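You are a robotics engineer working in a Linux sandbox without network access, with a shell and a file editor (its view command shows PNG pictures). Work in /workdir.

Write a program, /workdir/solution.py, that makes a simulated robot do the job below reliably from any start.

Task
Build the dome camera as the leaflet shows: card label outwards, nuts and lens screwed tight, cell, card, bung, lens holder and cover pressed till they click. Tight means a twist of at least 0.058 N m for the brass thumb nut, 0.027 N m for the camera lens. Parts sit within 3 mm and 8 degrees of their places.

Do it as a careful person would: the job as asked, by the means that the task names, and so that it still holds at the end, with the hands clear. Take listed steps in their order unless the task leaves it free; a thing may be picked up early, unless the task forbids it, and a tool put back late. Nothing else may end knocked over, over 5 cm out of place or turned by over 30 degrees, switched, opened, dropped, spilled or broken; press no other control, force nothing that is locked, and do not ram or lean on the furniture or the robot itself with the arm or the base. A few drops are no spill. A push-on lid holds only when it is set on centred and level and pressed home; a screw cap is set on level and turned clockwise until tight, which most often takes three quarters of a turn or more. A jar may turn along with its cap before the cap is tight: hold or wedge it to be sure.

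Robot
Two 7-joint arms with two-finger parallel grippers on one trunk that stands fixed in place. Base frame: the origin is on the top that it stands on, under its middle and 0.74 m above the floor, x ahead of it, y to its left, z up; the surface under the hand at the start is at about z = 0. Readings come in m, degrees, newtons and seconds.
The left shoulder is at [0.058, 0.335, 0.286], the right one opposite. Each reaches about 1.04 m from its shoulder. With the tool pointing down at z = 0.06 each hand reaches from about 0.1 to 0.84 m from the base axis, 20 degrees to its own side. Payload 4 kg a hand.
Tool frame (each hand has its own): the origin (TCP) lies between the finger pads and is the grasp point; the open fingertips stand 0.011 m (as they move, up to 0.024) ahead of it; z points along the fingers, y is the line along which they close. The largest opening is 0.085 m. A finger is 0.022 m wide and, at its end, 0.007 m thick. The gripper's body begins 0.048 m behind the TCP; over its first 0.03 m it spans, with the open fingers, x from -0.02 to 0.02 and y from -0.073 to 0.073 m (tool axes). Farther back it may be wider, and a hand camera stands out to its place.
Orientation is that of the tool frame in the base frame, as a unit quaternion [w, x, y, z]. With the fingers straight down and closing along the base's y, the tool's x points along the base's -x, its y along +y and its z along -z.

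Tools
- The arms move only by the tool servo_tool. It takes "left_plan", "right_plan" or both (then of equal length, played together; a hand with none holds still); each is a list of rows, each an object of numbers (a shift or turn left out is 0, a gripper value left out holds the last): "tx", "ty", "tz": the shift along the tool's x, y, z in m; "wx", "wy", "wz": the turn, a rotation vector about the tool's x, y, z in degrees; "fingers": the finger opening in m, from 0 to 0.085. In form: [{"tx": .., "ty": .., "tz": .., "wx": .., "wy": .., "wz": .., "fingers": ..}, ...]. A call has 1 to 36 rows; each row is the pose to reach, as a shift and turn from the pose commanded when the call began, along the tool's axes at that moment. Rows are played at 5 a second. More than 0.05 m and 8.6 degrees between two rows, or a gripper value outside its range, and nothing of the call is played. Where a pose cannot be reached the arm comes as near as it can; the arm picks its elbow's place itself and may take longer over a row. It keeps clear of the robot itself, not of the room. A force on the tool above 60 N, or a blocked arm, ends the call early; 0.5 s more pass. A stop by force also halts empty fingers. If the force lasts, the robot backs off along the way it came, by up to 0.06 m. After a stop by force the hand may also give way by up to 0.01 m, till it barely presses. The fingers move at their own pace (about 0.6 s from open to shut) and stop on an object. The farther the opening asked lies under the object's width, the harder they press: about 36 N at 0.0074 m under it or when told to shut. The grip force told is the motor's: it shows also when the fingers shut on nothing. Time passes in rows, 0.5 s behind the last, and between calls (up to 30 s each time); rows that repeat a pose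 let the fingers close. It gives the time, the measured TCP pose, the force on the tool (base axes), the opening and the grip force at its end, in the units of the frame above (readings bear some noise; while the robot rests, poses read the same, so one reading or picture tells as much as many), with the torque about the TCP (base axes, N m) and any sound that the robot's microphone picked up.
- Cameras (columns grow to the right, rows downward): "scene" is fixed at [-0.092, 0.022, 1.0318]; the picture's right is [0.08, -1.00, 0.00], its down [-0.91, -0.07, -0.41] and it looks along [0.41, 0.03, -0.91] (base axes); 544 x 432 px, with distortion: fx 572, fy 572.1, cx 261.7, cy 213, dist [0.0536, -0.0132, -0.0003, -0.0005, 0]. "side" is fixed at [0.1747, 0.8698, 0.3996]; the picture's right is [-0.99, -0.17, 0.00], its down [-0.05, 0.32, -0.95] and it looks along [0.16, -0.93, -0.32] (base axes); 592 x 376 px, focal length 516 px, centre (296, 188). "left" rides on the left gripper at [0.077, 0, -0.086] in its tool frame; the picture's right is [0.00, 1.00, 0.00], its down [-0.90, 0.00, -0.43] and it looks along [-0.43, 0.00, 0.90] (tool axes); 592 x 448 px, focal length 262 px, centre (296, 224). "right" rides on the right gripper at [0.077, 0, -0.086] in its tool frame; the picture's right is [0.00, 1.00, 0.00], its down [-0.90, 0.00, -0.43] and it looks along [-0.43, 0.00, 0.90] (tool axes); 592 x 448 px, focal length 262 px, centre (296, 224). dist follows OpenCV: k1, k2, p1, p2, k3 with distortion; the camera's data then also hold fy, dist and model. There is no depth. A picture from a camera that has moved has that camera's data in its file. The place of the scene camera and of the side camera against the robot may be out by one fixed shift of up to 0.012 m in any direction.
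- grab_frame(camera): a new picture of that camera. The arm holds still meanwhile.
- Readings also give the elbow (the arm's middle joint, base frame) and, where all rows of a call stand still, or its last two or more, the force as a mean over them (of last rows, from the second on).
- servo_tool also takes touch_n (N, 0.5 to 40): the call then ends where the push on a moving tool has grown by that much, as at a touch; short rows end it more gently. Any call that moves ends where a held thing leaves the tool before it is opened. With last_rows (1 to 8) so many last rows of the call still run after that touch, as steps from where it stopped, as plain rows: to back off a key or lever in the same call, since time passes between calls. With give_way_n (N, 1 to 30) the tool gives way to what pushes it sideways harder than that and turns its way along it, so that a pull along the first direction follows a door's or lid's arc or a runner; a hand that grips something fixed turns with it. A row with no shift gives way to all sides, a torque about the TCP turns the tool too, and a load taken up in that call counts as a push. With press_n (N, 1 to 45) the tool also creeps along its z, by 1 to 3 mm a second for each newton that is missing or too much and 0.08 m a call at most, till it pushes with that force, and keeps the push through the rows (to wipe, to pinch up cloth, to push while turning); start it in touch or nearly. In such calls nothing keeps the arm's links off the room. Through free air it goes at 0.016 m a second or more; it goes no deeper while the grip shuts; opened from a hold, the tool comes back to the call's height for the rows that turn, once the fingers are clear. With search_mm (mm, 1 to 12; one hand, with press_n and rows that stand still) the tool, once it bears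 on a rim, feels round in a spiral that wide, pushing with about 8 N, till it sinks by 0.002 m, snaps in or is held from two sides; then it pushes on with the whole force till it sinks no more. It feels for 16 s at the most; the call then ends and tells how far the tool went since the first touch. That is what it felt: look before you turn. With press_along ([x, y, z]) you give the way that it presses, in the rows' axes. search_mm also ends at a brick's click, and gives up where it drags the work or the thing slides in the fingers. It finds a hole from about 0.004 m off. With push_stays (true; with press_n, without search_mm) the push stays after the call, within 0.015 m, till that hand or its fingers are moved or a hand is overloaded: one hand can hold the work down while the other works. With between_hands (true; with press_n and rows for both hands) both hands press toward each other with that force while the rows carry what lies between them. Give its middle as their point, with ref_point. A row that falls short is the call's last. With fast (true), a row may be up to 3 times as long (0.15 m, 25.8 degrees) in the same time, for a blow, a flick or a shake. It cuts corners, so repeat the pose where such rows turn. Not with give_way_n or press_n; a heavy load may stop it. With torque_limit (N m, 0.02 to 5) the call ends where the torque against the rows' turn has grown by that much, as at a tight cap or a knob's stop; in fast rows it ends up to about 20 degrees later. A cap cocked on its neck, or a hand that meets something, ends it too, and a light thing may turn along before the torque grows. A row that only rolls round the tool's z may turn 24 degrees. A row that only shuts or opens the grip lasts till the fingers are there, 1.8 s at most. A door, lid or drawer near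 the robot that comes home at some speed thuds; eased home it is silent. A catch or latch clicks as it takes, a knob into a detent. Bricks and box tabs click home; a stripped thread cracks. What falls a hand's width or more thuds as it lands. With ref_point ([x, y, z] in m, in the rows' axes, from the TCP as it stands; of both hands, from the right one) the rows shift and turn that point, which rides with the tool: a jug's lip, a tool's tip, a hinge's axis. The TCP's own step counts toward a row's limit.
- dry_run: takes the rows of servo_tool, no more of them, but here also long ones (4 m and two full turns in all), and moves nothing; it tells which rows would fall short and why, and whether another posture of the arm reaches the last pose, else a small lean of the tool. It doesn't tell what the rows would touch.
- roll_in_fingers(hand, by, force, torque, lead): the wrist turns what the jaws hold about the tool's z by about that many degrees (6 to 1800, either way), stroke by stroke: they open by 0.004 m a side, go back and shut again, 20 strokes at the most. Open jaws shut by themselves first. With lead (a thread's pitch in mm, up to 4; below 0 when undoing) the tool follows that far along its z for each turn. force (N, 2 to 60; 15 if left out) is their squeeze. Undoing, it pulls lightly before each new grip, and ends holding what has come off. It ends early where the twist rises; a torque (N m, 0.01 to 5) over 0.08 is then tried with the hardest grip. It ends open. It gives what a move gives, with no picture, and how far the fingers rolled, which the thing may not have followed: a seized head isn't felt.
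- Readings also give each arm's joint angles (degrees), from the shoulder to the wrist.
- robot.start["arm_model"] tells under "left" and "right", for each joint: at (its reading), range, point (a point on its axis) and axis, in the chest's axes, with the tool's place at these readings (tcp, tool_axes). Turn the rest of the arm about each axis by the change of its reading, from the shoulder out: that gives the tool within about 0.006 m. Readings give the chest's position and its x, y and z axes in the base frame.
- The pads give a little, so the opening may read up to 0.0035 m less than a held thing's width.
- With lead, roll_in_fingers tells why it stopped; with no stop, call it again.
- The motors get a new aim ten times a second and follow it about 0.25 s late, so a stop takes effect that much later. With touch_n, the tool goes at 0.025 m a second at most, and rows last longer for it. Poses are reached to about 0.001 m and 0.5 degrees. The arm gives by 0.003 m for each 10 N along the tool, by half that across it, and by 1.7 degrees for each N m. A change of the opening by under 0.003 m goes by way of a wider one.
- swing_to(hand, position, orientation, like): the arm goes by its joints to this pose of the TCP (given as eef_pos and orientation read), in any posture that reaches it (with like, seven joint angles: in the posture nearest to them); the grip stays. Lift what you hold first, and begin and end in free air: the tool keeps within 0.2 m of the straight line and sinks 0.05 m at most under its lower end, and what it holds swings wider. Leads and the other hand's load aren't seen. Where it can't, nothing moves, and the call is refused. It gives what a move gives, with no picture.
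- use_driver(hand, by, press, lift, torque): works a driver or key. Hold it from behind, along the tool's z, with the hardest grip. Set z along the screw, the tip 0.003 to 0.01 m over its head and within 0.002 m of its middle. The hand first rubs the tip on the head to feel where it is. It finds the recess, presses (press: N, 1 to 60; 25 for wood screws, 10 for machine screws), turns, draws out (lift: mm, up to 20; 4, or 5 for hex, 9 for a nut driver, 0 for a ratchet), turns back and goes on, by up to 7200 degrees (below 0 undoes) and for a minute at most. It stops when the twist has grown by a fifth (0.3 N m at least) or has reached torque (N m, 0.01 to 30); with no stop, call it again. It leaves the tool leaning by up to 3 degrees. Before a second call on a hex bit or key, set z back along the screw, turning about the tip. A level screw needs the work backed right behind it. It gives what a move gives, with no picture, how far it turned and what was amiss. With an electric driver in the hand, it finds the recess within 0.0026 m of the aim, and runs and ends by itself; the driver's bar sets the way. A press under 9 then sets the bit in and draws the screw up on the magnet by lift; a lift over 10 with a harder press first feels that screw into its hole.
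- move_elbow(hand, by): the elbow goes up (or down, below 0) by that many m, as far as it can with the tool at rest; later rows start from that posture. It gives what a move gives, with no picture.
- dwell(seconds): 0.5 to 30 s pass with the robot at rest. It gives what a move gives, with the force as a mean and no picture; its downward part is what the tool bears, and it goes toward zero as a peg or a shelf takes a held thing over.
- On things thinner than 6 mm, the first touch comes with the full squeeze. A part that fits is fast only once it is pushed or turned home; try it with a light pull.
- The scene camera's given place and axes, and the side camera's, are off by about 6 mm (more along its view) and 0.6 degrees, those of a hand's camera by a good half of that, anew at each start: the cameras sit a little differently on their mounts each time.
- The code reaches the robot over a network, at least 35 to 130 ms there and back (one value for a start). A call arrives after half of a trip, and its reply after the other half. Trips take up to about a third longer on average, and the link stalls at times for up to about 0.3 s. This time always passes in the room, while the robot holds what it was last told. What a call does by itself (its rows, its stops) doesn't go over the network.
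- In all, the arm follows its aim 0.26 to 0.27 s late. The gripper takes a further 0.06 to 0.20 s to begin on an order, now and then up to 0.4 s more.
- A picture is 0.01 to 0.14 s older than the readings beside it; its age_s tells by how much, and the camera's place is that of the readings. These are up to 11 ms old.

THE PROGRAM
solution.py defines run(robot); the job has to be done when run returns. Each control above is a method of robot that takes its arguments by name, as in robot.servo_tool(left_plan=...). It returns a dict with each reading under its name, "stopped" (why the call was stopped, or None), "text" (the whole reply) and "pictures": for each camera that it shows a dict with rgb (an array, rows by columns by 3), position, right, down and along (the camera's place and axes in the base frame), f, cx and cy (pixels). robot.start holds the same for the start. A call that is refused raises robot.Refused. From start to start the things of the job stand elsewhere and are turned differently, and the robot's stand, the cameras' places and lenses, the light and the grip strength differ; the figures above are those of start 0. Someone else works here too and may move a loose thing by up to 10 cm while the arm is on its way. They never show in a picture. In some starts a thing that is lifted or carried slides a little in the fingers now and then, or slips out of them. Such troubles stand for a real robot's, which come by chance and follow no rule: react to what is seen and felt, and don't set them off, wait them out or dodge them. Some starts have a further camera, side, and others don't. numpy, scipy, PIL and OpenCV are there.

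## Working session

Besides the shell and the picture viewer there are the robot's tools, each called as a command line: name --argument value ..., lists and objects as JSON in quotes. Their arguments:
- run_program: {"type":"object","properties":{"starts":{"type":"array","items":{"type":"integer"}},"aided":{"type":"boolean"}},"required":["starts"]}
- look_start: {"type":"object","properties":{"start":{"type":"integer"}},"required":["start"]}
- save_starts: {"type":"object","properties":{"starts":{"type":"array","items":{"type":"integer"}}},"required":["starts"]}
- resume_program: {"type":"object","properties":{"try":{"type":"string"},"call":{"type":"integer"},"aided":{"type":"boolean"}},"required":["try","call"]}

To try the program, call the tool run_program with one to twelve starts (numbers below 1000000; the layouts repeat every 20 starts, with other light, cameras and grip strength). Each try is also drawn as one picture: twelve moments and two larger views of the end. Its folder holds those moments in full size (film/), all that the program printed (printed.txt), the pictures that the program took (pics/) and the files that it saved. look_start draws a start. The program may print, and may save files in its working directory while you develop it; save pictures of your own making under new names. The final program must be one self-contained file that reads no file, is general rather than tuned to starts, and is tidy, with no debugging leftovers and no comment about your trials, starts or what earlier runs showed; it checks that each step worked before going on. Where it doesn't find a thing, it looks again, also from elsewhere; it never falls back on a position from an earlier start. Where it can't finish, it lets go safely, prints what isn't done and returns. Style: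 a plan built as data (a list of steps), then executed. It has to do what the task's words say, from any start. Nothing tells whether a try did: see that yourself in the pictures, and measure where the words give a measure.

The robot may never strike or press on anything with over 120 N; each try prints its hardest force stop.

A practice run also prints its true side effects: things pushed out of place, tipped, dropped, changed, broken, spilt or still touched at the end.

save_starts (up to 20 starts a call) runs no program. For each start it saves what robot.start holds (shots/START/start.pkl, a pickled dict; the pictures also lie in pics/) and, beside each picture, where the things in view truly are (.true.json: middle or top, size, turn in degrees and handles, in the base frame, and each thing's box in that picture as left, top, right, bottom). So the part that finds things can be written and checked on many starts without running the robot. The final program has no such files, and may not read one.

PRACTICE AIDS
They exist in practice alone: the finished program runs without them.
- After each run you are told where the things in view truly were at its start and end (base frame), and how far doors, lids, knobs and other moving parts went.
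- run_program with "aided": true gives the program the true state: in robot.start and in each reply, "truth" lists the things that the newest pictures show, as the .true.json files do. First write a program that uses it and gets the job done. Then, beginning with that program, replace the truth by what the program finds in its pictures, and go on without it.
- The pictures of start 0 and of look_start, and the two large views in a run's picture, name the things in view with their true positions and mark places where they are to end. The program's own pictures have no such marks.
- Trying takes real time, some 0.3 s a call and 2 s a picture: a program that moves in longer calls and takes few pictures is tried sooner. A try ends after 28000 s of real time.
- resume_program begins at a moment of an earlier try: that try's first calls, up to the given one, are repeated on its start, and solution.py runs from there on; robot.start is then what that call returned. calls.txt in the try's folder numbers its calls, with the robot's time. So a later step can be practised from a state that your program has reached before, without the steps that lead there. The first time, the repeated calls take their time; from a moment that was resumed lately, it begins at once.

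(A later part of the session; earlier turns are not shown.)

run_program --starts '[0,1,2,4,8,9,11,14]' --aided true

```text
start 0: the program ran to its end; ended at 1638 s after 926 calls; force stops 0; side effects: none; picture: runs/011_start0/film.png
truly, at the start (base frame, m): drying capsule middle [0.152, -0.025, 0.012], turned -26.0 degrees; blue circuit board middle [0.335, 0.195, 0.023], turned -90.0 degrees; green sensor board middle [0.335, 0.295, 0.02], turned -90.0 degrees; board spacer middle [0.387, 0.356, 0.015], turned 143.0 degrees; board spacer middle [0.483, 0.034, 0.014], turned -149.0 degrees; board spacer middle [0.481, -0.001, 0.014], turned 56.0 degrees; night lamp ring middle [0.33, -0.105, 0.02], turned -90.0 degrees; lens collar middle [0.128, 0.046, 0.009], turned 12.0 degrees; clock cell middle [0.466, 0.127, 0.021], turned 159.0 degrees; memory card middle [0.255, 0.28, 0.024], turned -90.0 degrees; cable hole bung middle [0.472, 0.275, 0.018], turned -4.0 degrees; brass thumb nut middle [0.446, -0.02, 0.013], turned -64.0 degrees; brass thumb nut middle [0.091, -0.207, 0.005], turned 52.0 degrees; brass thumb nut middle [0.518, -0.205, 0.005], turned 149.0 degrees; lens holder middle [0.262, -0.342, 0.018], turned 60.0 degrees; camera lens middle [0.153, -0.317, 0.011], turned -138.0 degrees
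truly, at the end (base frame, m): drying capsule middle [0.325, 0.076, 0.026], turned -26.0 degrees; blue circuit board middle [0.319, 0.03, 0.025], turned -90.0 degrees; green sensor board middle [0.333, 0.295, 0.02], turned -90.0 degrees; board spacer middle [0.385, 0.357, 0.014], turned 143.0 degrees; board spacer middle [0.482, 0.035, 0.014], turned -149.0 degrees; board spacer middle [0.48, 0.0, 0.014], turned 57.0 degrees; night lamp ring middle [0.329, -0.104, 0.02], turned -90.0 degrees; lens collar middle [0.128, 0.046, 0.009], turned 12.0 degrees; clock cell middle [0.325, -0.015, 0.028], turned -91.0 degrees; memory card middle [0.273, 0.03, 0.032], turned -91.0 degrees; cable hole bung middle [0.364, 0.008, 0.026], turned -3.0 degrees; brass thumb nut middle [0.445, -0.019, 0.013], turned -64.0 degrees; brass thumb nut middle [0.091, -0.207, 0.005], turned 52.0 degrees; brass thumb nut middle [0.518, -0.205, 0.005], turned 149.0 degrees; lens holder middle [0.262, -0.342, 0.018], turned 60.0 degrees; camera lens middle [0.153, -0.317, 0.011], turned -138.0 degrees
Trying the bung again: it is not between the fingers.
Trying the bung again: it is not between the fingers.
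Trying the bung again: it is not between the fingers.
Trying the bung again: it is not between the fingers.
Trying the bung again: it is not between the fingers.
Trying the bung again: it is not between the fingers.
Trying the bung again: it is no longer there.
Trying the bung again: it is not between the fingers.
Trying the bung again: it is not between the fingers.
Trying the bung again: it is not between the fingers.
Trying the blue board again: it is not seen in its place.
Stopped, because servo_tool was refused: 0.0852 is not a number from 0 to 0.085. Not fitted: blue board, spacer, spacer, spacer, green board, nut, nut, nut, lens holder, lamp ring, lens, collar, cover.

start 1: the program ran to its end; ended at 1736 s after 700 calls; force stops 0; side effects: none; picture: runs/011_start1/film.png
truly, at the start (base frame, m): drying capsule middle [0.241, 0.327, 0.02], turned 134.0 degrees; blue circuit board middle [0.285, 0.145, 0.023], turned -90.0 degrees; green sensor board middle [0.285, 0.245, 0.02], turned -90.0 degrees; board spacer middle [0.102, 0.202, 0.006], turned 152.0 degrees; board spacer middle [0.395, -0.054, 0.014], turned 18.0 degrees; board spacer middle [0.178, -0.049, 0.014], turned -150.0 degrees; night lamp ring middle [0.28, -0.155, 0.02], turned -90.0 degrees; lens collar middle [0.394, -0.151, 0.017], turned 130.0 degrees; clock cell middle [0.184, 0.348, 0.021], turned 165.0 degrees; memory card middle [0.205, 0.23, 0.024], turned -90.0 degrees; cable hole bung middle [0.374, 0.183, 0.018], turned -28.0 degrees; brass thumb nut middle [0.1, -0.106, 0.005], turned 109.0 degrees; brass thumb nut middle [0.276, -0.341, 0.013], turned -121.0 degrees; brass thumb nut middle [0.129, 0.068, 0.005], turned -82.0 degrees; lens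 holder middle [0.119, -0.148, 0.01], turned -119.0 degrees; camera lens middle [0.412, -0.237, 0.019], turned -166.0 degrees
truly, at the end (base frame, m): drying capsule middle [0.275, 0.026, 0.026], turned 135.0 degrees; blue circuit board middle [0.269, -0.02, 0.025], turned -90.0 degrees; green sensor board middle [0.269, -0.02, 0.036], turned -90.0 degrees; board spacer middle [0.29, -0.019, 0.028], turned 93.0 degrees; board spacer middle [0.249, 0.001, 0.028], turned 20.0 degrees; board spacer middle [0.249, -0.039, 0.028], turned -163.0 degrees; night lamp ring middle [0.269, -0.02, 0.05], turned -90.0 degrees; lens collar middle [0.27, -0.02, 0.062], turned 131.0 degrees; clock cell middle [0.275, -0.064, 0.028], turned 166.0 degrees; memory card middle [0.223, -0.02, 0.032], turned -90.0 degrees; cable hole bung middle [0.314, -0.041, 0.026], turned -29.0 degrees; brass thumb nut middle [0.29, -0.019, 0.04], turned 115.0 degrees; brass thumb nut middle [0.249, -0.04, 0.04], turned -110.0 degrees; brass thumb nut middle [0.249, 0.0, 0.04], turned -91.0 degrees; lens holder middle [0.269, -0.02, 0.045], turned -89.0 degrees; camera lens middle [0.269, -0.02, 0.059], turned -165.0 degrees
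The dome camera is built.

start 2: the program ran to its end; ended at 540 s after 307 calls; force stops 0; side effects: dome card is still touched; picture: runs/011_start2/film.png
truly, at the start (base frame, m): drying capsule middle [0.488, 0.257, 0.02], turned -112.0 degrees; blue circuit board middle [0.335, 0.145, 0.023], turned -90.0 degrees; green sensor board middle [0.335, 0.245, 0.02], turned -90.0 degrees; board spacer middle [0.258, 0.335, 0.014], turned 1.0 degrees; board spacer middle [0.178, 0.178, 0.006], turned -93.0 degrees; board spacer middle [0.467, 0.132, 0.014], turned 36.0 degrees; night lamp ring middle [0.33, -0.155, 0.02], turned -90.0 degrees; lens collar middle [0.445, 0.012, 0.017], turned -24.0 degrees; clock cell middle [0.145, 0.211, 0.013], turned -2.0 degrees; memory card middle [0.255, 0.23, 0.024], turned -90.0 degrees; cable hole bung middle [0.426, 0.28, 0.018], turned 20.0 degrees; brass thumb nut middle [0.464, -0.127, 0.013], turned -65.0 degrees; brass thumb nut middle [0.154, 0.07, 0.005], turned 166.0 degrees; brass thumb nut middle [0.139, -0.195, 0.005], turned -70.0 degrees; lens holder middle [0.234, -0.438, 0.01], turned 137.0 degrees; camera lens middle [0.207, -0.004, 0.019], turned -162.0 degrees
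truly, at the end (base frame, m): drying capsule middle [0.325, 0.026, 0.026], turned -67.0 degrees; blue circuit board middle [0.333, 0.146, 0.022], turned -90.0 degrees; green sensor board middle [0.333, 0.246, 0.02], turned -90.0 degrees; board spacer middle [0.255, 0.335, 0.014], turned 2.0 degrees; board spacer middle [0.178, 0.178, 0.006], turned -93.0 degrees; board spacer middle [0.465, 0.133, 0.014], turned 36.0 degrees; night lamp ring middle [0.329, -0.154, 0.02], turned -90.0 degrees; lens collar middle [0.444, 0.013, 0.017], turned -24.0 degrees; clock cell middle [0.326, -0.064, 0.028], turned -1.0 degrees; memory card middle [0.275, -0.021, 0.034], turned -98.0 degrees; cable hole bung middle [0.365, -0.041, 0.026], turned 23.0 degrees; brass thumb nut middle [0.463, -0.126, 0.013], turned -65.0 degrees; brass thumb nut middle [0.154, 0.07, 0.005], turned 166.0 degrees; brass thumb nut middle [0.139, -0.195, 0.005], turned -70.0 degrees; camera lens middle [0.206, -0.004, 0.019], turned -162.0 degrees; dome cover middle [0.42, -0.314, 0.053], turned -90.0 degrees
Trying the card again: the right arm did not get through: stopped in row 2 (right hand): the held thing left the tool; the commanded pose is now the measured one.
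 self.press(hand, force)
    ~~~~~~~~~~^^^^^^^^^^^^^
  File "solution.py", line 1683, in g
    if after: note(name, after(r, *a, **k), 'cpu %.1f' % (_tm.process_time() - t0))
                         ~~~~~^^^^^^^^^^^^
  File "solution.py", line 1700, in <lambda>
    ft = lambda r, s, h, *a, **k: 'foot %.1f sounds %s' % (h.foot * 1e3, s.link.sounds)
                                                           ^^^^^^
  File "solution.py", line 941, in foot
    return (self.pose @ self.load.pose).at[2]
                        ^^^^^^^^^^^^^^
AttributeError: 'NoneType' object has no attribute 'pose'

start 4: the program ran to its end; ended at 1793 s after 780 calls; force stops 0; side effects: none; picture: runs/011_start4/film.png
truly, at the start (base frame, m): drying capsule middle [0.152, 0.02, 0.012], turned 48.0 degrees; blue circuit board middle [0.335, 0.095, 0.023], turned -90.0 degrees; green sensor board middle [0.335, 0.195, 0.02], turned -90.0 degrees; board spacer middle [0.475, 0.033, 0.014], turned 172.0 degrees; board spacer middle [0.457, 0.064, 0.014], turned 164.0 degrees; board spacer middle [0.057, 0.216, 0.006], turned 97.0 degrees; night lamp ring middle [0.33, -0.205, 0.02], turned -90.0 degrees; lens collar middle [0.415, -0.205, 0.017], turned -90.0 degrees; clock cell middle [0.218, 0.278, 0.022], turned 127.0 degrees; memory card middle [0.255, 0.18, 0.024], turned -90.0 degrees; cable hole bung middle [0.107, 0.065, 0.01], turned -152.0 degrees; brass thumb nut middle [0.13, -0.226, 0.005], turned -118.0 degrees; brass thumb nut middle [0.502, -0.062, 0.013], turned 64.0 degrees; brass thumb nut middle [0.166, -0.253, 0.005], turned 146.0 degrees; lens holder middle [0.456, -0.233, 0.018], turned 13.0 degrees; camera lens middle [0.441, -0.119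, 0.019], turned 82.0 degrees
truly, at the end (base frame, m): blue circuit board middle [0.324, -0.068, 0.029], turned -90.0 degrees; green sensor board middle [0.323, -0.068, 0.04], turned -90.0 degrees; board spacer middle [0.304, -0.048, 0.03], turned 164.0 degrees; night lamp ring middle [0.323, -0.067, 0.053], turned -91.0 degrees; lens collar middle [0.322, -0.067, 0.065], turned -91.0 degrees; clock cell middle [0.329, -0.113, 0.032], turned 127.0 degrees; memory card middle [0.277, -0.068, 0.033], turned -90.0 degrees; lens holder middle [0.323, -0.068, 0.048], turned 1.0 degrees; camera lens middle [0.322, -0.068, 0.062], turned 83.0 degrees; dome cover middle [0.322, -0.068, 0.062], turned -89.0 degrees
Trying the lamp ring again: it is not seen in its place.
Trying the collar again: it is not seen in its place.
The dome camera is built.

start 8: the program ran to its end; ended at 1425 s after 622 calls; force stops 0; side effects: none; picture: runs/011_start8/film.png
truly, at the start (base frame, m): drying capsule middle [0.497, 0.205, 0.02], turned 120.0 degrees; blue circuit board middle [0.335, 0.195, 0.023], turned -90.0 degrees; green sensor board middle [0.335, 0.295, 0.02], turned -90.0 degrees; board spacer middle [0.131, 0.068, 0.006], turned 131.0 degrees; board spacer middle [0.423, 0.017, 0.014], turned -20.0 degrees; board spacer middle [0.162, 0.134, 0.006], turned -135.0 degrees; night lamp ring middle [0.33, -0.105, 0.02], turned -90.0 degrees; lens collar middle [0.141, -0.246, 0.009], turned -60.0 degrees; clock cell middle [0.358, 0.383, 0.022], turned -4.0 degrees; memory card middle [0.255, 0.28, 0.024], turned -90.0 degrees; cable hole bung middle [0.473, 0.312, 0.018], turned -159.0 degrees; brass thumb nut middle [0.479, 0.114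, 0.013], turned 32.0 degrees; brass thumb nut middle [0.134, -0.159, 0.005], turned 53.0 degrees; brass thumb nut middle [0.447, -0.383, 0.005], turned -84.0 degrees; lens holder middle [0.224, 0.006, 0.018], turned 155.0 degrees; camera lens middle [0.421, -0.133, 0.019], turned 128.0 degrees
truly, at the end (base frame, m): drying capsule middle [0.329, 0.075, 0.026], turned 121.0 degrees; blue circuit board middle [0.322, 0.029, 0.026], turned -91.0 degrees; green sensor board middle [0.322, 0.03, 0.037], turned -91.0 degrees; board spacer middle [0.302, 0.05, 0.028], turned -40.0 degrees; night lamp ring middle [0.332, -0.106, 0.02], turned -90.0 degrees; lens collar middle [0.141, -0.246, 0.009], turned -60.0 degrees; clock cell middle [0.328, -0.015, 0.028], turned 2.0 degrees; memory card middle [0.277, 0.031, 0.032], turned -91.0 degrees; cable hole bung middle [0.367, 0.007, 0.026], turned -160.0 degrees; brass thumb nut middle [0.479, 0.108, 0.014], turned 31.0 degrees; brass thumb nut middle [0.302, 0.01, 0.04], turned 43.0 degrees; brass thumb nut middle [0.303, 0.05, 0.04], turned -96.0 degrees; lens holder middle [0.273, -0.065, 0.018], turned 156.0 degrees; camera lens middle [0.423, -0.135, 0.019], turned 128.0 degrees; dome cover middle [0.421, -0.267, 0.053], turned -90.0 degrees
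Trying the nut again: the right arm did not get through: stopped in row 7 (right hand): the held thing left the tool; the commanded pose is now the measured one.
Stopped, because no hand can take hold of the nut. Not fitted: nut, lens holder, lamp ring, lens, collar, cover.

start 9: the program ran to its end; ended at 864 s after 541 calls; force stops 0; side effects: none; picture: runs/011_start9/film.png
truly, at the start (base frame, m): drying capsule middle [0.488, 0.229, 0.02], turned 142.0 degrees; blue circuit board middle [0.335, 0.145, 0.023], turned -90.0 degrees; green sensor board middle [0.335, 0.245, 0.02], turned -90.0 degrees; board spacer middle [0.433, 0.004, 0.014], turned 0.0 degrees; board spacer middle [0.492, 0.097, 0.014], turned 144.0 degrees; board spacer middle [0.478, 0.142, 0.014], turned 79.0 degrees; night lamp ring middle [0.33, -0.155, 0.02], turned -90.0 degrees; lens collar middle [0.522, -0.295, 0.009], turned -97.0 degrees; clock cell middle [0.104, 0.249, 0.013], turned -55.0 degrees; memory card middle [0.255, 0.23, 0.024], turned -90.0 degrees; cable hole bung middle [0.335, 0.313, 0.018], turned -102.0 degrees; brass thumb nut middle [0.221, -0.361, 0.013], turned -68.0 degrees; brass thumb nut middle [0.539, -0.342, 0.005], turned 133.0 degrees; brass thumb nut middle [0.504, -0.135, 0.013], turned 3.0 degrees; lens holder middle [0.127, 0.042, 0.01], turned -131.0 degrees; camera lens middle [0.28, -0.392, 0.019], turned -178.0 degrees
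truly, at the end (base frame, m): drying capsule middle [0.324, 0.025, 0.026], turned 143.0 degrees; blue circuit board middle [0.333, 0.145, 0.022], turned -90.0 degrees; green sensor board middle [0.333, 0.245, 0.02], turned -90.0 degrees; board spacer middle [0.432, 0.005, 0.014], turned 0.0 degrees; board spacer middle [0.491, 0.098, 0.014], turned 144.0 degrees; board spacer middle [0.477, 0.143, 0.014], turned 79.0 degrees; night lamp ring middle [0.329, -0.155, 0.02], turned -90.0 degrees; lens collar middle [0.522, -0.295, 0.009], turned -97.0 degrees; clock cell middle [0.324, -0.064, 0.028], turned -38.0 degrees; memory card middle [0.295, 0.099, 0.009], turned -91.0 degrees; cable hole bung middle [0.363, -0.041, 0.026], turned -102.0 degrees; brass thumb nut middle [0.221, -0.361, 0.013], turned -68.0 degrees; brass thumb nut middle [0.539, -0.342, 0.005], turned 133.0 degrees; brass thumb nut middle [0.503, -0.134, 0.013], turned 3.0 degrees; lens holder middle [0.127, 0.042, 0.01], turned -131.0 degrees; camera lens middle [0.28, -0.392, 0.019], turned -178.0 degrees
Trying the card again: the right arm did not get through: stopped in row 8 (right hand): the held thing left the tool; the commanded pose is now the measured one.
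Trying the card again: it is not between the fingers.
Trying the card again: it is not between the fingers.
Trying the card again: it is not between the fingers.
Trying the card again: it is not between the fingers.
Trying the card again: it is not between the fingers.
Trying the card again: it is not between the fingers.
Trying the card again: it is not between the fingers.
Trying the card again: it is not between the fingers.
Trying the card again: it is not between the fingers.
Trying the card again: it is not between the fingers.
Trying the card again: it is not between the fingers.
Stopped, because the card does not go into its place. Not fitted: card, blue board, spacer, spacer, spacer, green board, nut, nut, nut, lens holder, lamp ring, lens, collar, cover.

start 11: the program ran to its end; ended at 1896 s after 796 calls; force stops 0; side effects: none; picture: runs/011_start11/film.png
truly, at the start (base frame, m): drying capsule middle [0.129, 0.283, 0.012], turned 122.0 degrees; blue circuit board middle [0.335, 0.095, 0.023], turned -90.0 degrees; green sensor board middle [0.335, 0.195, 0.02], turned -90.0 degrees; board spacer middle [0.448, 0.253, 0.015], turned -104.0 degrees; board spacer middle [0.43, 0.173, 0.014], turned -177.0 degrees; board spacer middle [0.229, -0.077, 0.014], turned -13.0 degrees; night lamp ring middle [0.33, -0.205, 0.02], turned -90.0 degrees; lens collar middle [0.486, 0.095, 0.017], turned -159.0 degrees; clock cell middle [0.135, -0.177, 0.013], turned -67.0 degrees; memory card middle [0.255, 0.18, 0.024], turned -90.0 degrees; cable hole bung middle [0.265, 0.284, 0.018], turned 82.0 degrees; brass thumb nut middle [0.152, -0.282, 0.005], turned -32.0 degrees; brass thumb nut middle [0.541, -0.332, 0.005],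 turned 84.0 degrees; brass thumb nut middle [0.14, -0.067, 0.005], turned -59.0 degrees; lens holder middle [0.053, -0.241, 0.01], turned 138.0 degrees; camera lens middle [0.476, -0.188, 0.019], turned 103.0 degrees
truly, at the end (base frame, m): drying capsule middle [0.33, -0.023, 0.03], turned 124.0 degrees; blue circuit board middle [0.324, -0.069, 0.029], turned -90.0 degrees; green sensor board middle [0.324, -0.069, 0.04], turned -90.0 degrees; board spacer middle [0.304, -0.049, 0.03], turned -90.0 degrees; board spacer middle [0.304, -0.089, 0.03], turned -160.0 degrees; board spacer middle [0.345, -0.069, 0.032], turned -42.0 degrees; night lamp ring middle [0.324, -0.068, 0.054], turned -90.0 degrees; lens collar middle [0.324, -0.069, 0.066], turned -159.0 degrees; clock cell middle [0.33, -0.113, 0.032], turned -52.0 degrees; memory card middle [0.278, -0.068, 0.033], turned -90.0 degrees; cable hole bung middle [0.369, -0.09, 0.031], turned 80.0 degrees; brass thumb nut middle [0.344, -0.068, 0.044], turned -58.0 degrees; brass thumb nut middle [0.303, -0.088, 0.042], turned 104.0 degrees; brass thumb nut middle [0.303, -0.048, 0.042], turned -70.0 degrees; lens holder middle [0.324, -0.069, 0.049], turned 178.0 degrees; camera lens middle [0.323, -0.069, 0.062], turned 102.0 degrees
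Trying the lamp ring again: it is not seen in its place.
The dome camera is built.

start 14: the program ran to its end; ended at 773 s after 459 calls; force stops 0; side effects: none; picture: runs/011_start14/film.png
truly, at the start (base frame, m): drying capsule middle [0.459, 0.068, 0.02], turned -50.0 degrees; blue circuit board middle [0.335, 0.295, 0.023], turned -90.0 degrees; green sensor board middle [0.335, 0.395, 0.02], turned -90.0 degrees; board spacer middle [0.439, 0.234, 0.014], turned -147.0 degrees; board spacer middle [0.496, 0.177, 0.014], turned -51.0 degrees; board spacer middle [0.112, 0.258, 0.006], turned -41.0 degrees; night lamp ring middle [0.33, -0.005, 0.02], turned -90.0 degrees; lens collar middle [0.125, 0.004, 0.009], turned -139.0 degrees; clock cell middle [0.141, 0.133, 0.013], turned -91.0 degrees; memory card middle [0.255, 0.38, 0.024], turned -90.0 degrees; cable hole bung middle [0.145, 0.3, 0.01], turned 174.0 degrees; brass thumb nut middle [0.22, 0.09, 0.013], turned 103.0 degrees; brass thumb nut middle [0.116, -0.21, 0.005], turned -108.0 degrees; brass thumb nut middle [0.115, -0.095, 0.005], turned -6.0 degrees; lens holder middle [0.179, -0.277, 0.01], turned 35.0 degrees; camera lens middle [0.466, 0.014, 0.019], turned 131.0 degrees
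truly, at the end (base frame, m): drying capsule middle [0.33, 0.173, 0.026], turned -49.0 degrees; blue circuit board middle [0.324, 0.127, 0.026], turned -91.0 degrees; green sensor board middle [0.343, 0.393, 0.02], turned -91.0 degrees; board spacer middle [0.303, 0.109, 0.028], turned -106.0 degrees; board spacer middle [0.304, 0.148, 0.028], turned -53.0 degrees; board spacer middle [0.344, 0.128, 0.028], turned -59.0 degrees; night lamp ring middle [0.333, -0.007, 0.02], turned -91.0 degrees; lens collar middle [0.125, 0.004, 0.009], turned -139.0 degrees; clock cell middle [0.329, 0.083, 0.029], turned -92.0 degrees; memory card middle [0.278, 0.129, 0.033], turned -92.0 degrees; cable hole bung middle [0.369, 0.105, 0.027], turned 174.0 degrees; brass thumb nut middle [0.224, 0.09, 0.013], turned 102.0 degrees; brass thumb nut middle [0.116, -0.21, 0.005], turned -108.0 degrees; brass thumb nut middle [0.115, -0.095, 0.005], turned -6.0 degrees; lens holder middle [0.179, -0.277, 0.01], turned 35.0 degrees; camera lens middle [0.469, 0.011, 0.019], turned 130.0 degrees
Trying the cell again: it is no longer there.
Trying the cell again: it is not between the fingers.
Stopped, because no hand can take hold of the green board. Not fitted: green board, nut, nut, nut, lens holder, lamp ring, lens, collar, cover.
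```

```bash
cd /workdir; ./lg 011_start1 "STEP 12" 200 190 "PIC|dwell|# travel"
```

```text
# === STEP 12 lens holder call 532 t 1376.0
533 t1380 servo l 8 p [ 124.8 -144.2 68.8] yaw 30.3 tilt 0.2 F [-0.8, 0.3, -0.3] Tz -0.01 op 85.0 g 0 
536 t1385 servo l 16 p [ 114.4 -140.9 68.6] yaw 120.0 tilt 0.0 F [-0.7, -0.2, 0.8] Tz 0.02 op 85.0 g 0 
# identify 2 views: lens holder [ 118.7 -147.9 10. ] tilt 0 yaw 60.0 s 0.38 ERR [-0.3 0.1 0. ] true tilt 0 yaw -119 cpu 0.5
# to_seat left grasp [ 118.7 -147.9 29.8] yaw 150 tilt 0 goal [ 0. 0. 35.2] yaw -180 cpu 0.1
539 t1388 servo l 7 p [ 117.8 -147.8 89.4] yaw 149.9 tilt 0.3 F [0.7, -0.3, 0.4] Tz -0.03 op 31.5 g 0 
540 t1389 servo l 1 p [ 117.5 -148.2 47.8] yaw 149.9 tilt 0.2 F [-0.1, -0.2, -0.6] Tz 0.01 op 31.5 g 0 
# shift_of [-0.8 0.1 0. ] score 0.52 ERR [-1.1 0.2 0. ] true tilt 0 yaw -119 cpu 0.0
543 t1391 servo l 1 p [ 116.6 -147.9 49.1] yaw 149.9 tilt 0.1 F [-0.8, -0.8, -0.2] Tz 0.01 op 31.5 g 0 
544 t1392 servo l 1 p [ 118.5 -148.5 49.1] yaw 149.9 tilt 0.2 F [-0.4, 0.4, -0.6] Tz -0.02 op 31.5 g 0 
545 t1393 servo l 1 p [ 118.4 -148.4 48.9] yaw 149.9 tilt 0.2 F [0.2, -0.5, -0.3] Tz 0.02 op 31.5 g 0 
546 t1394 servo l 1 p [ 117.5 -146.9 50. ] yaw 149.9 tilt 0.2 F [-0.3, 0.4, -0.4] Tz -0.03 op 31.5 g 0 
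547 t1395 servo l 1 {'touch_n': 4} p [ 117.7 -147.1 30. ] yaw 149.9 tilt 0.2 F [0.6, -0.3, -0.3] Tz 0.02 op 31.5 g 0 
548 t1396 servo l 1 p [ 117.7 -147.1 30.2] yaw 149.9 tilt 0.2 F [-0.4, 0.6, 1.1] Tz 0.02 op 31.5 g 0 
549 t1397 servo l 1 p [ 118.7 -148.3 30.2] yaw 149.9 tilt 0.1 F [-0.3, -0.4, 0.5] Tz 0.04 op 31.5 g 0 
550 t1398 servo l 1 p [ 117.4 -147.9 30.1] yaw 149.9 tilt 0.2 F [-0.7, 0.3, 0.5] Tz -0.01 op 31.5 g 0 
551 t1399 servo l 2 p [ 117.4 -147.5 30. ] yaw 149.9 tilt 0.2 F [0.3, 0.8, 0.4] Tz -0.02 op 20.1 g 37 
552 t1400 servo l 1 {'touch_n': 12} p [ 117.2 -147.5 49.3] yaw 149.9 tilt 0.1 F [0.0, -1.0, -0.6] Tz 0.02 op 20.1 g 37 
553 t1401 servo l 2 p [ 117.2 -147.6 109.4] yaw 149.9 tilt 0.2 F [-0.5, 0.5, -0.7] Tz 0.03 op 20.1 g 36 
# pick width 20.1 foot 79.4 cpu 0.2
554 t1403 servo l 7 p [269.3 -18.1 90. ] yaw 179.9 tilt 0.2 F [0.8, 0.1, -0.1] Tz -0.02 op 20.1 g 37 
# follow_base [269.6 -18.9 0. ] yaw -0.39 score 0.45 cpu 1.2
557 t1406 servo l 1 p [268.7 -18.2 73.7] yaw 179.8 tilt 0.2 F [0.3, -0.3, -0.1] Tz 0.04 op 20.1 g 37 
558 t1407 servo l 1 p [268.8 -19.6 75.1] yaw 179.8 tilt 0.2 F [0.6, 0.4, 0.2] Tz 0.03 op 20.1 g 37 
559 t1408 servo l 1 p [268.9 -18.2 74. ] yaw 179.8 tilt 0.2 F [0.1, -0.4, -0.8] Tz 0.0 op 20.1 g 37 
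560 t1409 servo l 1 p [268.8 -19.5 74. ] yaw 179.8 tilt 0.2 F [0.0, 0.5, -0.4] Tz -0.03 op 20.1 g 37 
561 t1411 servo l 7 {'touch_n': 3} p [268.1 -19.1 65. ] yaw 179.8 tilt 0.2 F [-1.3, -1.1, -0.5] Tz 0.01 op 20.1 g 36 S7: touch {'heard': 'snap', 'S7': "touch"} heard: snap | S7: touch
# lower foot 35.0 sounds ['snap'] cpu 0.0
562 t1412 servo l 6 {'press_n': 1, 'press_along': [-0.00, 0.00, 0.99]} p [268.2 -19.1 65. ] yaw 179.8 tilt 0.2 F [-3.3, 1.0, 0.2] Tz 0.02 op 20.1 g 37 
# press foot 35.0 sounds ['snap'] cpu 0.0
563 t1413 servo l 2 p [269.3 -19.2 65.1] yaw 179.8 tilt 0.2 F [-0.2, 0.5, -0.3] Tz -0.01 op 22.6 g 0 
564 t1414 servo l 2 p [269. -18.2 124.8] yaw 179.8 tilt 0.2 F [-0.8, -0.2, -0.3] Tz -0.02 op 22.6 g 0 
# === STEP 13 lamp ring call 564 t 1414.4
565 t1416 servo l 6 p [ 272.2 -154. 78.7] yaw 179.9 tilt 0.1 F [0.4, -0.6, -0.6] Tz 0.0 op 84.8 g 0 
568 t1421 servo l 16 p [ 280.9 -146.6 78.4] yaw 90.1 tilt 0.2 F [-0.2, -0.4, -0.3] Tz 0.03 op 84.8 g 0 
# identify 2 views: lamp ring [ 279. -154. 19.8] tilt 0 yaw 0.0 s 0.61 ERR [ 0. 0. -0.2] true tilt 0 yaw -90 cpu 0.0
# to_seat left grasp [ 279. -154. 37.4] yaw 0 tilt 0 goal [ 0. 0. 45.2] yaw 0 cpu 0.4
571 t1427 servo l 15 p [ 279.2 -153.9 97. ] yaw -0.2 tilt 0.1 F [0.4, 0.0, -0.6] Tz 0.0 op 62.1 g 0 
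572 t1428 servo l 2 p [ 279.1 -153.1 46.1] yaw -0.1 tilt 0.2 F [0.3, 0.1, 0.1] Tz -0.03 op 62.1 g 0 
# shift_of [ 0.9 -0.3 0. ] score 0.57 ERR [ 1. -0.3 -0.2] true tilt 0 yaw -90 cpu 0.0
575 t1430 servo l 1 p [ 279.7 -154.3 46.4] yaw -0.1 tilt 0.2 F [-0.3, 0.8, -0.5] Tz 0.01 op 62.1 g 0 
576 t1431 servo l 1 {'touch_n': 4} p [ 280.3 -153.9 37.2] yaw -0.1 tilt 0.3 F [-0.2, -0.1, -0.5] Tz 0.01 op 62.1 g 0 
577 t1432 servo l 1 p [ 280.4 -153.9 37.6] yaw -0.1 tilt 0.3 F [0.1, -0.2, 1.0] Tz -0.02 op 62.1 g 0 
578 t1434 servo l 2 p [ 280.4 -154. 37.5] yaw -0.1 tilt 0.3 F [0.2, 0.5, 0.4] Tz -0.02 op 50.2 g 37 
579 t1435 servo l 1 {'touch_n': 12} p [ 279.8 -154.2 57.6] yaw -0.1 tilt 0.3 F [-0.3, -0.8, -0.1] Tz -0.02 op 50.2 g 37 
580 t1436 servo l 2 p [ 280.3 -155.2 118. ] yaw -0.1 tilt 0.2 F [0.9, 0.1, -0.1] Tz 0.03 op 50.2 g 37 
# pick width 50.2 foot 97.8 cpu 0.2
581 t1438 servo l 6 p [270.9 -17.8 86.5] yaw -0.6 tilt 0.2 F [-0.6, 0.1, -0.9] Tz 0.02 op 50.2 g 37 
# follow_base [270. -19. 0.] yaw 0.13 score 0.32 cpu 1.4
584 t1441 servo l 1 p [271.4 -18.3 79.7] yaw -0.1 tilt 0.4 F [-0.1, 0.1, -0.4] Tz 0.01 op 50.2 g 36 
585 t1442 servo l 1 p [270.1 -19.1 80.9] yaw -0.1 tilt 0.3 F [-0.2, 0.2, -0.3] Tz 0.03 op 50.2 g 37 
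586 t1443 servo l 1 p [270.1 -19.1 80.7] yaw -0.1 tilt 0.4 F [0.4, 0.5, -0.8] Tz 0.02 op 50.2 g 37 
587 t1444 servo l 1 p [270.9 -19. 79.6] yaw -0.1 tilt 0.4 F [-0.2, 0.7, -0.4] Tz -0.01 op 50.2 g 36 
588 t1446 servo l 9 {'touch_n': 3} p [271.2 -18.5 67.5] yaw -0.1 tilt 0.4 F [0.0, -0.8, -0.3] Tz 0.0 op 50.2 g 36 S8: touch  S8: touch
# lower foot 47.3 sounds [] cpu 0.0
589 t1453 servo l 5 {'press_n': 6, 'press_along': [-0.00, 0.00, 0.99], 'search_mm': 3} p [268.9 -20.4 67.4] yaw -0.8 tilt 0.5 F [0.5, 0.3, 0.4] Tz -0.02 op 50.2 g 37 S5: sank {'went': [-0.00
# press foot 47.2 sounds ['pop'] cpu 0.0
590 t1455 servo l 6 {'press_n': 1, 'press_along': [0.00, 0.00, 0.99]} p [269.2 -20.4 67.4] yaw -0.8 tilt 0.5 F [0.2, 0.0, 0.8] Tz 0.0 op 50.2 g 37 {'heard': 'snap'} heard: snap
# press foot 47.2 sounds ['pop', 'snap'] cpu 0.0
591 t1456 servo l 2 p [269.3 -20.5 67.4] yaw -0.8 tilt 0.5 F [-0.3, 0.0, -0.3] Tz 0.0 op 52.7 g 0 
592 t1457 servo l 2 p [268.4 -20.6 127.5] yaw -0.8 tilt 0.5 F [-0.7, 0.0, -0.4] Tz -0.02 op 52.7 g 0 
# follow_base [268.5 -19.6 0. ] yaw 1.18 score 0.27 cpu 1.4
595 t1461 servo l 2 p [276.1 -20.2 105.8] yaw -0.3 tilt 0.1 F [0.7, 0.3, 0.8] Tz -0.01 op 85.2 g 0 
598 t1465 servo l 14 p [268. -11.2 105.6] yaw 89.9 tilt 0.2 F [-0.7, -1.3, -0.3] Tz 0.04 op 85.2 g 0 
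# confirm ok ERR [ 0.5 1.4 -2.3] true tilt 0 yaw -91 cpu 1.7
# === STEP 14 lens call 600 t 1466.3
601 t1469 servo l 9 p [ 413.4 -229.7 77. ] yaw 89.9 tilt 0.2 F [0.6, -0.2, 0.4] Tz -0.02 op 85.2 g 0 
604 t1474 servo l 16 p [ 420.8 -237. 77.2] yaw 0.0 tilt 0.1 F [-0.7, 0.0, 0.2] Tz 0.01 op 85.2 g 0 
# identify 2 views: lens [ 412.1 -235.8 18.5] tilt 0 yaw 0.0 s 0.67 ERR [ 0.1 0.2 -0.5] true tilt 0 yaw -166 cpu 0.8
# to_seat left grasp [ 412.1 -235.8 42.3] yaw 0 tilt 0 goal [ 0. 0. 48.2] yaw 0 cpu 0.1
607 t1478 servo l 4 p [ 412.2 -236.4 102. ] yaw 0.1 tilt 0.1 F [-0.8, -0.6, 1.2] Tz 0.0 op 32.2 g 0 
608 t1478 servo l 1 p [ 412.3 -236.5 59.7] yaw -0.0 tilt 0.3 F [0.0, -0.1, 1.7] Tz 0.03 op 32.2 g 0 
# shift_of [-0.3 -0.1 0. ] score 0.64 ERR [-0.2 0.2 -0.5] true tilt 0 yaw -166 cpu 0.0
611 t1480 servo l 1 p [ 411.7 -235.9 57.3] yaw 0.0 tilt 0.0 F [-0.6, -0.4, 0.6] Tz 0.03 op 32.2 g 0 
612 t1481 servo l 1 p [ 412.1 -236.1 58.4] yaw 0.0 tilt 0.0 F [0.4, 0.0, 0.1] Tz -0.02 op 32.2 g 0 
613 t1482 servo l 1 {'touch_n': 4} p [ 411.7 -235.8 42.2] yaw 0.1 tilt 0.0 F [0.7, -0.2, 0.4] Tz 0.01 op 32.2 g 0 
614 t1483 servo l 1 p [ 411.8 -236.1 42.8] yaw 0.0 tilt 0.0 F [-0.2, 0.0, 0.3] Tz 0.03 op 32.2 g 0 
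615 t1485 servo l 2 p [ 411.8 -236.1 42.7] yaw 0.0 tilt 0.0 F [-0.3, 0.5, -0.2] Tz 0.01 op 19.7 g 37 
616 t1486 servo l 1 {'touch_n': 12} p [ 412.3 -236.6 63.7] yaw 0.1 tilt 0.1 F [0.1, -0.3, -0.5] Tz 0.0 op 19.7 g 37 
617 t1487 servo l 2 p [ 412.1 -236.1 123.7] yaw 0.0 tilt 0.1 F [0.1, -0.6, -0.7] Tz 0.03 op 19.7 g 37 
# pick width 19.7 foot 89.0 cpu 0.1
618 t1489 servo l 8 p [268.3 -19.2 102.1] yaw 1.1 tilt 0.3 F [-0.7, -0.1, 0.4] Tz 0.0 op 19.7 g 36 
# follow_base [268.5 -19.8 0. ] yaw 1.24 score 0.38 cpu 1.3
621 t1492 servo l 1 p [268.9 -19.9 95.8] yaw 1.1 tilt 0.0 F [0.4, 0.4, -0.9] Tz -0.01 op 19.7 g 37 
622 t1493 servo l 1 p [267.9 -19.8 94.6] yaw 1.1 tilt 0.1 F [0.3, -0.8, -0.3] Tz -0.04 op 19.7 g 36 
623 t1494 servo l 1 p [269. -20. 95.8] yaw 1.1 tilt 0.1 F [0.7, -1.0, -0.9] Tz -0.02 op 19.7 g 37 
624 t1495 servo l 1 p [268.1 -20. 94.5] yaw 1.1 tilt 0.1 F [-0.2, -0.2, 0.8] Tz 0.02 op 19.7 g 37 
625 t1497 servo l 8 {'touch_n': 3} p [268.3 -20. 85. ] yaw 1.1 tilt 0.1 F [0.0, 0.1, -0.1] Tz 0.02 op 19.7 g 37 S6: touch {'heard': 'pop', 'S6': "touch"} heard: pop | S6: touch
# lower foot 50.3 sounds ['pop'] cpu 0.0
626 t1505 servo l 5 {'press_n': 6, 'press_along': [-1.99e-05, 0.00, 0.99], 'search_mm': 3} p [269.3 -17.8 85.2] yaw 0.9 tilt 1.2 F [-0.3, -1.1, 0.0] Tz 0.01 op 19.7 g 37 S5: sank {'went': [0
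# press foot 50.5 sounds ['pop'] cpu 0.0
627 t1507 servo l 6 {'press_n': 2, 'press_along': [-0.00, 0.01, 0.99]} p [269.3 -17.9 85. ] yaw 0.9 tilt 1.2 F [0.3, -0.2, 2.5] Tz 0.0 op 19.7 g 36 
# press foot 50.3 sounds ['pop'] cpu 0.0
628 t1567 roll_ l 0 {'by': 1440, 'force': 20, 'torque': 0.04, 'lead': 0.8} p [269.8 -17.3 84.5] yaw -98.8 tilt 1.7 F [0.0, -0.1, 0.3] Tz -0.02 op 29.7 g 0 {'fingers rolled': 820.0, 'strokes'
629 t1630 roll_ l 0 {'by': 720, 'force': 20, 'torque': 0.04, 'lead': 0.8} p [268.6 -18.1 84.2] yaw 59.5 tilt 1.4 F [-0.3, -0.4, 0.0] Tz 0.02 op 29.7 g 0 the twist at the wrist rose to the to
630 t1631 servo l 2 p [268.6 -18.2 84.2] yaw 59.5 tilt 1.4 F [0.1, -0.6, -0.1] Tz 0.01 op 28.0 g 0 
631 t1632 servo l 2 p [269.6 -16.7 144.6] yaw 59.5 tilt 1.4 F [-0.3, -1.0, -1.8] Tz -0.01 op 28.0 g 0 
# follow_base [268.3 -18.9 0. ] yaw 0.67 score 0.42 cpu 1.8
# confirm ok ERR [-0.7 0.1 -1.3] true tilt 0 yaw -165 cpu 1.9
# === STEP 15 collar call 633 t 1633.5
634 t1638 servo l 7 p [ 398.4 -143.3 76. ] yaw 60.0 tilt 0.3 F [0.0, -0.2, 0.6] Tz -0.01 op 85.4 g 0 
637 t1643 servo l 16 p [ 387.3 -145.6 76.2] yaw 149.9 tilt 0.3 F [-1.1, -0.1, -0.1] Tz 0.04 op 85.4 g 0 
# identify 2 views: collar [ 393.1 -149.9 17. ] tilt 0 yaw 0.0 s 0.55 ERR [0.1 0.1 0. ] true tilt 0 yaw 130 cpu 0.6
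# to_seat left grasp [ 393.1 -149.9 37.7] yaw 150 tilt 0 goal [ 0. 0. 50.2] yaw 150 cpu 0.1
640 t1646 servo l 4 p [ 394. -150.1 98.8] yaw 149.7 tilt 0.3 F [-0.3, 0.3, 0.8] Tz -0.01 op 42.3 g 0 
641 t1647 servo l 1 p [ 393.3 -149.6 54.8] yaw 149.7 tilt 0.3 F [-1.1, 0.3, 0.2] Tz -0.02 op 42.3 g 0 
# shift_of [0.2 0.1 0. ] score 0.54 ERR [0.3 0.2 0. ] true tilt 0 yaw 130 cpu 0.0
644 t1649 servo l 1 p [ 393.5 -149.7 55.2] yaw 149.7 tilt 0.2 F [-0.1, 0.0, 0.4] Tz 0.0 op 42.3 g 0 
645 t1650 servo l 1 {'touch_n': 4} p [ 393. -149.5 38.9] yaw 149.7 tilt 0.3 F [1.0, 0.3, 1.1] Tz -0.01 op 42.3 g 0 
646 t1651 servo l 1 p [ 393. -149.5 38.9] yaw 149.7 tilt 0.2 F [-0.3, 0.1, -0.3] Tz 0.02 op 42.3 g 0 
647 t1652 servo l 1 p [ 393.4 -149.8 37.8] yaw 149.7 tilt 0.2 F [0.1, 0.8, -0.3] Tz 0.01 op 42.3 g 0 
648 t1653 servo l 2 p [ 393.5 -149.8 37.7] yaw 149.7 tilt 0.2 F [0.5, -0.3, 0.7] Tz 0.03 op 30.8 g 37 
649 t1654 servo l 1 {'touch_n': 12} p [ 392.9 -149.5 58.1] yaw 149.7 tilt 0.2 F [-1.1, 0.0, -0.6] Tz 0.03 op 30.8 g 36 
650 t1656 servo l 2 p [ 393. -150.5 117.7] yaw 149.9 tilt 0.2 F [0.9, -0.1, -1.1] Tz 0.0 op 30.8 g 37 
# pick width 30.8 foot 88.0 cpu 0.2
651 t1658 servo l 7 p [268.7 -18. 110. ] yaw 150.3 tilt 0.2 F [-0.5, 0.0, 0.3] Tz 0.03 op 30.8 g 37 
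# follow_base [268.7 -18.9 0. ] yaw 0.17 score 0.38 cpu 2.2
654 t1662 servo l 1 p [268.6 -18.4 103. ] yaw 150.3 tilt 0.3 F [0.6, -0.7, -0.2] Tz -0.01 op 30.8 g 37 
655 t1663 servo l 1 p [269.2 -19.2 103.1] yaw 150.3 tilt 0.2 F [-0.6, -0.2, 0.1] Tz 0.05 op 30.8 g 37 
656 t1663 servo l 1 p [269.3 -19.3 104.3] yaw 150.3 tilt 0.2 F [-0.4, -0.6, -0.4] Tz -0.02 op 30.8 g 37 
657 t1664 servo l 1 p [269.3 -19.2 104.2] yaw 150.3 tilt 0.2 F [0.0, 0.0, -0.7] Tz 0.02 op 30.8 g 37 
658 t1667 servo l 14 {'touch_n': 3} p [269.2 -19.2 83. ] yaw 150.3 tilt 0.2 F [-0.3, 0.1, 0.6] Tz 0.05 op 30.8 g 37 S12: touch {'heard': 'snap', 'S12': "touch"} heard: snap | S12: touch
# lower foot 53.3 sounds ['snap'] cpu 0.0
659 t1669 servo l 6 {'press_n': 1, 'press_along': [0.00, 0.00, 0.99]} p [269.2 -19.2 83. ] yaw 150.3 tilt 0.2 F [1.0, 0.4, 0.5] Tz -0.03 op 30.8 g 37 
# press foot 53.3 sounds ['snap'] cpu 0.0
660 t1670 servo l 2 p [269.2 -19.2 82.9] yaw 150.3 tilt 0.2 F [-0.3, -1.6, 0.4] Tz 0.0 op 33.2 g 0 
661 t1671 servo l 2 p [268.8 -19.7 142.1] yaw 150.3 tilt 0.2 F [-0.3, -0.3, -0.5] Tz -0.01 op 33.2 g 0 
# follow_base [268.7 -18.8 0. ] yaw 0.35 score 0.45 cpu 2.2
# confirm ok ERR [-1.3 0.2 -2.8] true tilt 0 yaw 131 cpu 2.2
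# === STEP 16 cover call 663 t 1672.3
664 t1678 servo l 9 p [ 417.1 -357.8 193.2] yaw 149.8 tilt 25.3 F [0.1, -0.3, -0.2] Tz 0.0 op 85.2 g 0 
667 t1687 swing l 0 p [ 443.9 -296.6 173.9] yaw -90.3 tilt 19.8 F [0.1, 0.1, 0.0] Tz -0.01 op 85.2 g 0 
669 t1689 servo l 1 p [ 444.1 -296.8 174.1] yaw -89.7 tilt 20.3 F [-0.5, 0.2, 0.1] Tz 0.02 op 85.2 g 0 
# identify 2 views: cover [ 444.4 -373.5 53. ] tilt 0 yaw 0.0 s 0.46 cpu 0.1
# to_seat right grasp [ 444.4 -373.5 82.5] yaw 135 tilt 0 goal [ 0. 0. 14.] yaw 135 cpu 1.3
672 t1697 servo l 24 p [331.9 378.8 517.7] yaw -31.6 tilt 0.2 F [-0.4, -0.5, -0.6] Tz 0.03 op 85.2 g 0 
673 t1700 servo r 10 p [ 444.5 -374.6 144.7] yaw 135.0 tilt 0.4 F [-0.3, 0.7, -1.1] Tz -0.04 op 65.5 g 0 
674 t1701 servo r 1 p [ 445.1 -374.9 123. ] yaw 135.0 tilt 0.4 F [0.5, 1.0, -0.7] Tz 0.01 op 65.5 g 0 
# shift_of [0. 0. 0.] score 0.55 cpu 0.0
677 t1703 servo r 1 p [ 445.1 -375.1 123.4] yaw 135.0 tilt 0.2 F [0.2, -0.8, -0.6] Tz 0.01 op 65.5 g 0 
678 t1704 servo r 1 p [ 443.9 -373.9 122.4] yaw 135.0 tilt 0.2 F [0.5, -0.5, -0.1] Tz 0.01 op 65.5 g 0 
679 t1704 servo r 1 p [ 444.1 -373.8 121.2] yaw 135.0 tilt 0.2 F [-0.4, 0.4, 0.6] Tz -0.01 op 65.5 g 0 
680 t1706 servo r 1 {'touch_n': 4} p [ 443.8 -373. 82.2] yaw 135.0 tilt 0.2 F [0.4, -0.4, -0.7] Tz 0.0 op 65.5 g 0 
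681 t1707 servo r 1 p [ 443.8 -373.1 82.5] yaw 135.0 tilt 0.2 F [0.5, -0.4, 0.2] Tz 0.02 op 65.5 g 0 
682 t1708 servo r 1 p [ 444.6 -374.3 82.1] yaw 135.0 tilt 0.2 F [-0.3, 1.0, 0.6] Tz 0.01 op 65.5 g 0 
683 t1709 servo r 1 p [ 444.6 -374.2 82.1] yaw 135.0 tilt 0.2 F [0.4, -0.2, 0.8] Tz 0.02 op 65.5 g 0 
684 t1710 servo r 1 p [ 443.8 -372.8 83. ] yaw 135.0 tilt 0.2 F [0.5, -0.2, 0.9] Tz 0.01 op 65.5 g 0 
685 t1712 servo r 2 p [ 444.2 -372.8 83.2] yaw 135.0 tilt 0.3 F [0.1, 2.2, 2.2] Tz -0.02 op 55.5 g 36 
686 t1713 servo r 1 {'touch_n': 12} p [ 444.2 -372.8 102.8] yaw 135.0 tilt 0.3 F [-0.3, 0.2, -1.8] Tz 0.02 op 55.5 g 37 
687 t1714 servo r 2 p [ 443.7 -372.4 163. ] yaw 134.8 tilt 0.1 F [0.0, -0.2, -1.7] Tz -0.01 op 55.5 g 36 
# pick width 55.5 foot 87.8 cpu 0.3
688 t1717 servo r 10 p [266.8 -16.9 155.2] yaw 135.3 tilt 0.3 F [-0.5, 0.3, -1.3] Tz -0.02 op 55.5 g 37 
# follow_base [268.7 -18.8 0. ] yaw 0.35 score 0.00 cpu 1.9
691 t1721 servo r 2 p [268.1 -17.7 101.9] yaw 135.1 tilt 0.5 F [0.0, 0.2, -1.0] Tz 0.04 op 55.5 g 37 
692 t1722 servo r 1 p [267.8 -18. 103.8] yaw 135.3 tilt 0.3 F [0.6, -0.7, -1.5] Tz -0.01 op 55.5 g 37 
693 t1722 servo r 1 p [268.5 -18. 104.5] yaw 135.2 tilt 0.4 F [1.2, 0.2, -0.5] Tz 0.02 op 55.5 g 37 
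694 t1723 servo r 1 p [268.4 -18.1 104.3] yaw 135.2 tilt 0.4 F [0.9, -0.7, -2.1] Tz 0.02 op 55.5 g 37 
695 t1725 servo r 9 {'touch_n': 3} p [267.9 -18. 94.1] yaw 135.2 tilt 0.5 F [-1.7, 0.7, -0.5] Tz 0.02 op 55.5 g 36 S7: touch  S7: touch
# lower foot 18.9 sounds [] cpu 0.0
696 t1727 servo r 5 {'press_n': 6, 'press_along': [0.00, -0.00, 0.99], 'search_mm': 3} p [266.7 -17.2 92.1] yaw 135.4 tilt 0.3 F [-1.2, -0.6, 0.2] Tz 0.01 op 55.5 g 36 S5: sank {'went': [-0.
# press foot 16.9 sounds ['snap'] cpu 0.0
697 t1729 servo r 6 {'press_n': 1, 'press_along': [-0.00, -0.00, 0.99]} p [266.7 -17.2 92.1] yaw 135.4 tilt 0.3 F [0.3, 0.7, -0.3] Tz 0.0 op 55.5 g 36 
# press foot 16.9 sounds ['snap'] cpu 0.0
698 t1731 servo r 2 p [266.6 -17.1 91.6] yaw 135.4 tilt 0.2 F [-0.1, -0.1, 0.2] Tz 0.01 op 56.6 g 0 
699 t1732 servo r 2 p [266.6 -17.5 151.9] yaw 135.4 tilt 0.3 F [0.8, -0.2, -1.2] Tz 0.03 op 56.6 g 0 
700 t1736 servo r 14 p [ 327.1 -412.6 520.1] yaw 46.6 tilt 0.0 F [1.3, 0.5, 0.6] Tz 0.01 op 56.6 g 0 
# END 1735.5 cpu 188.99
```

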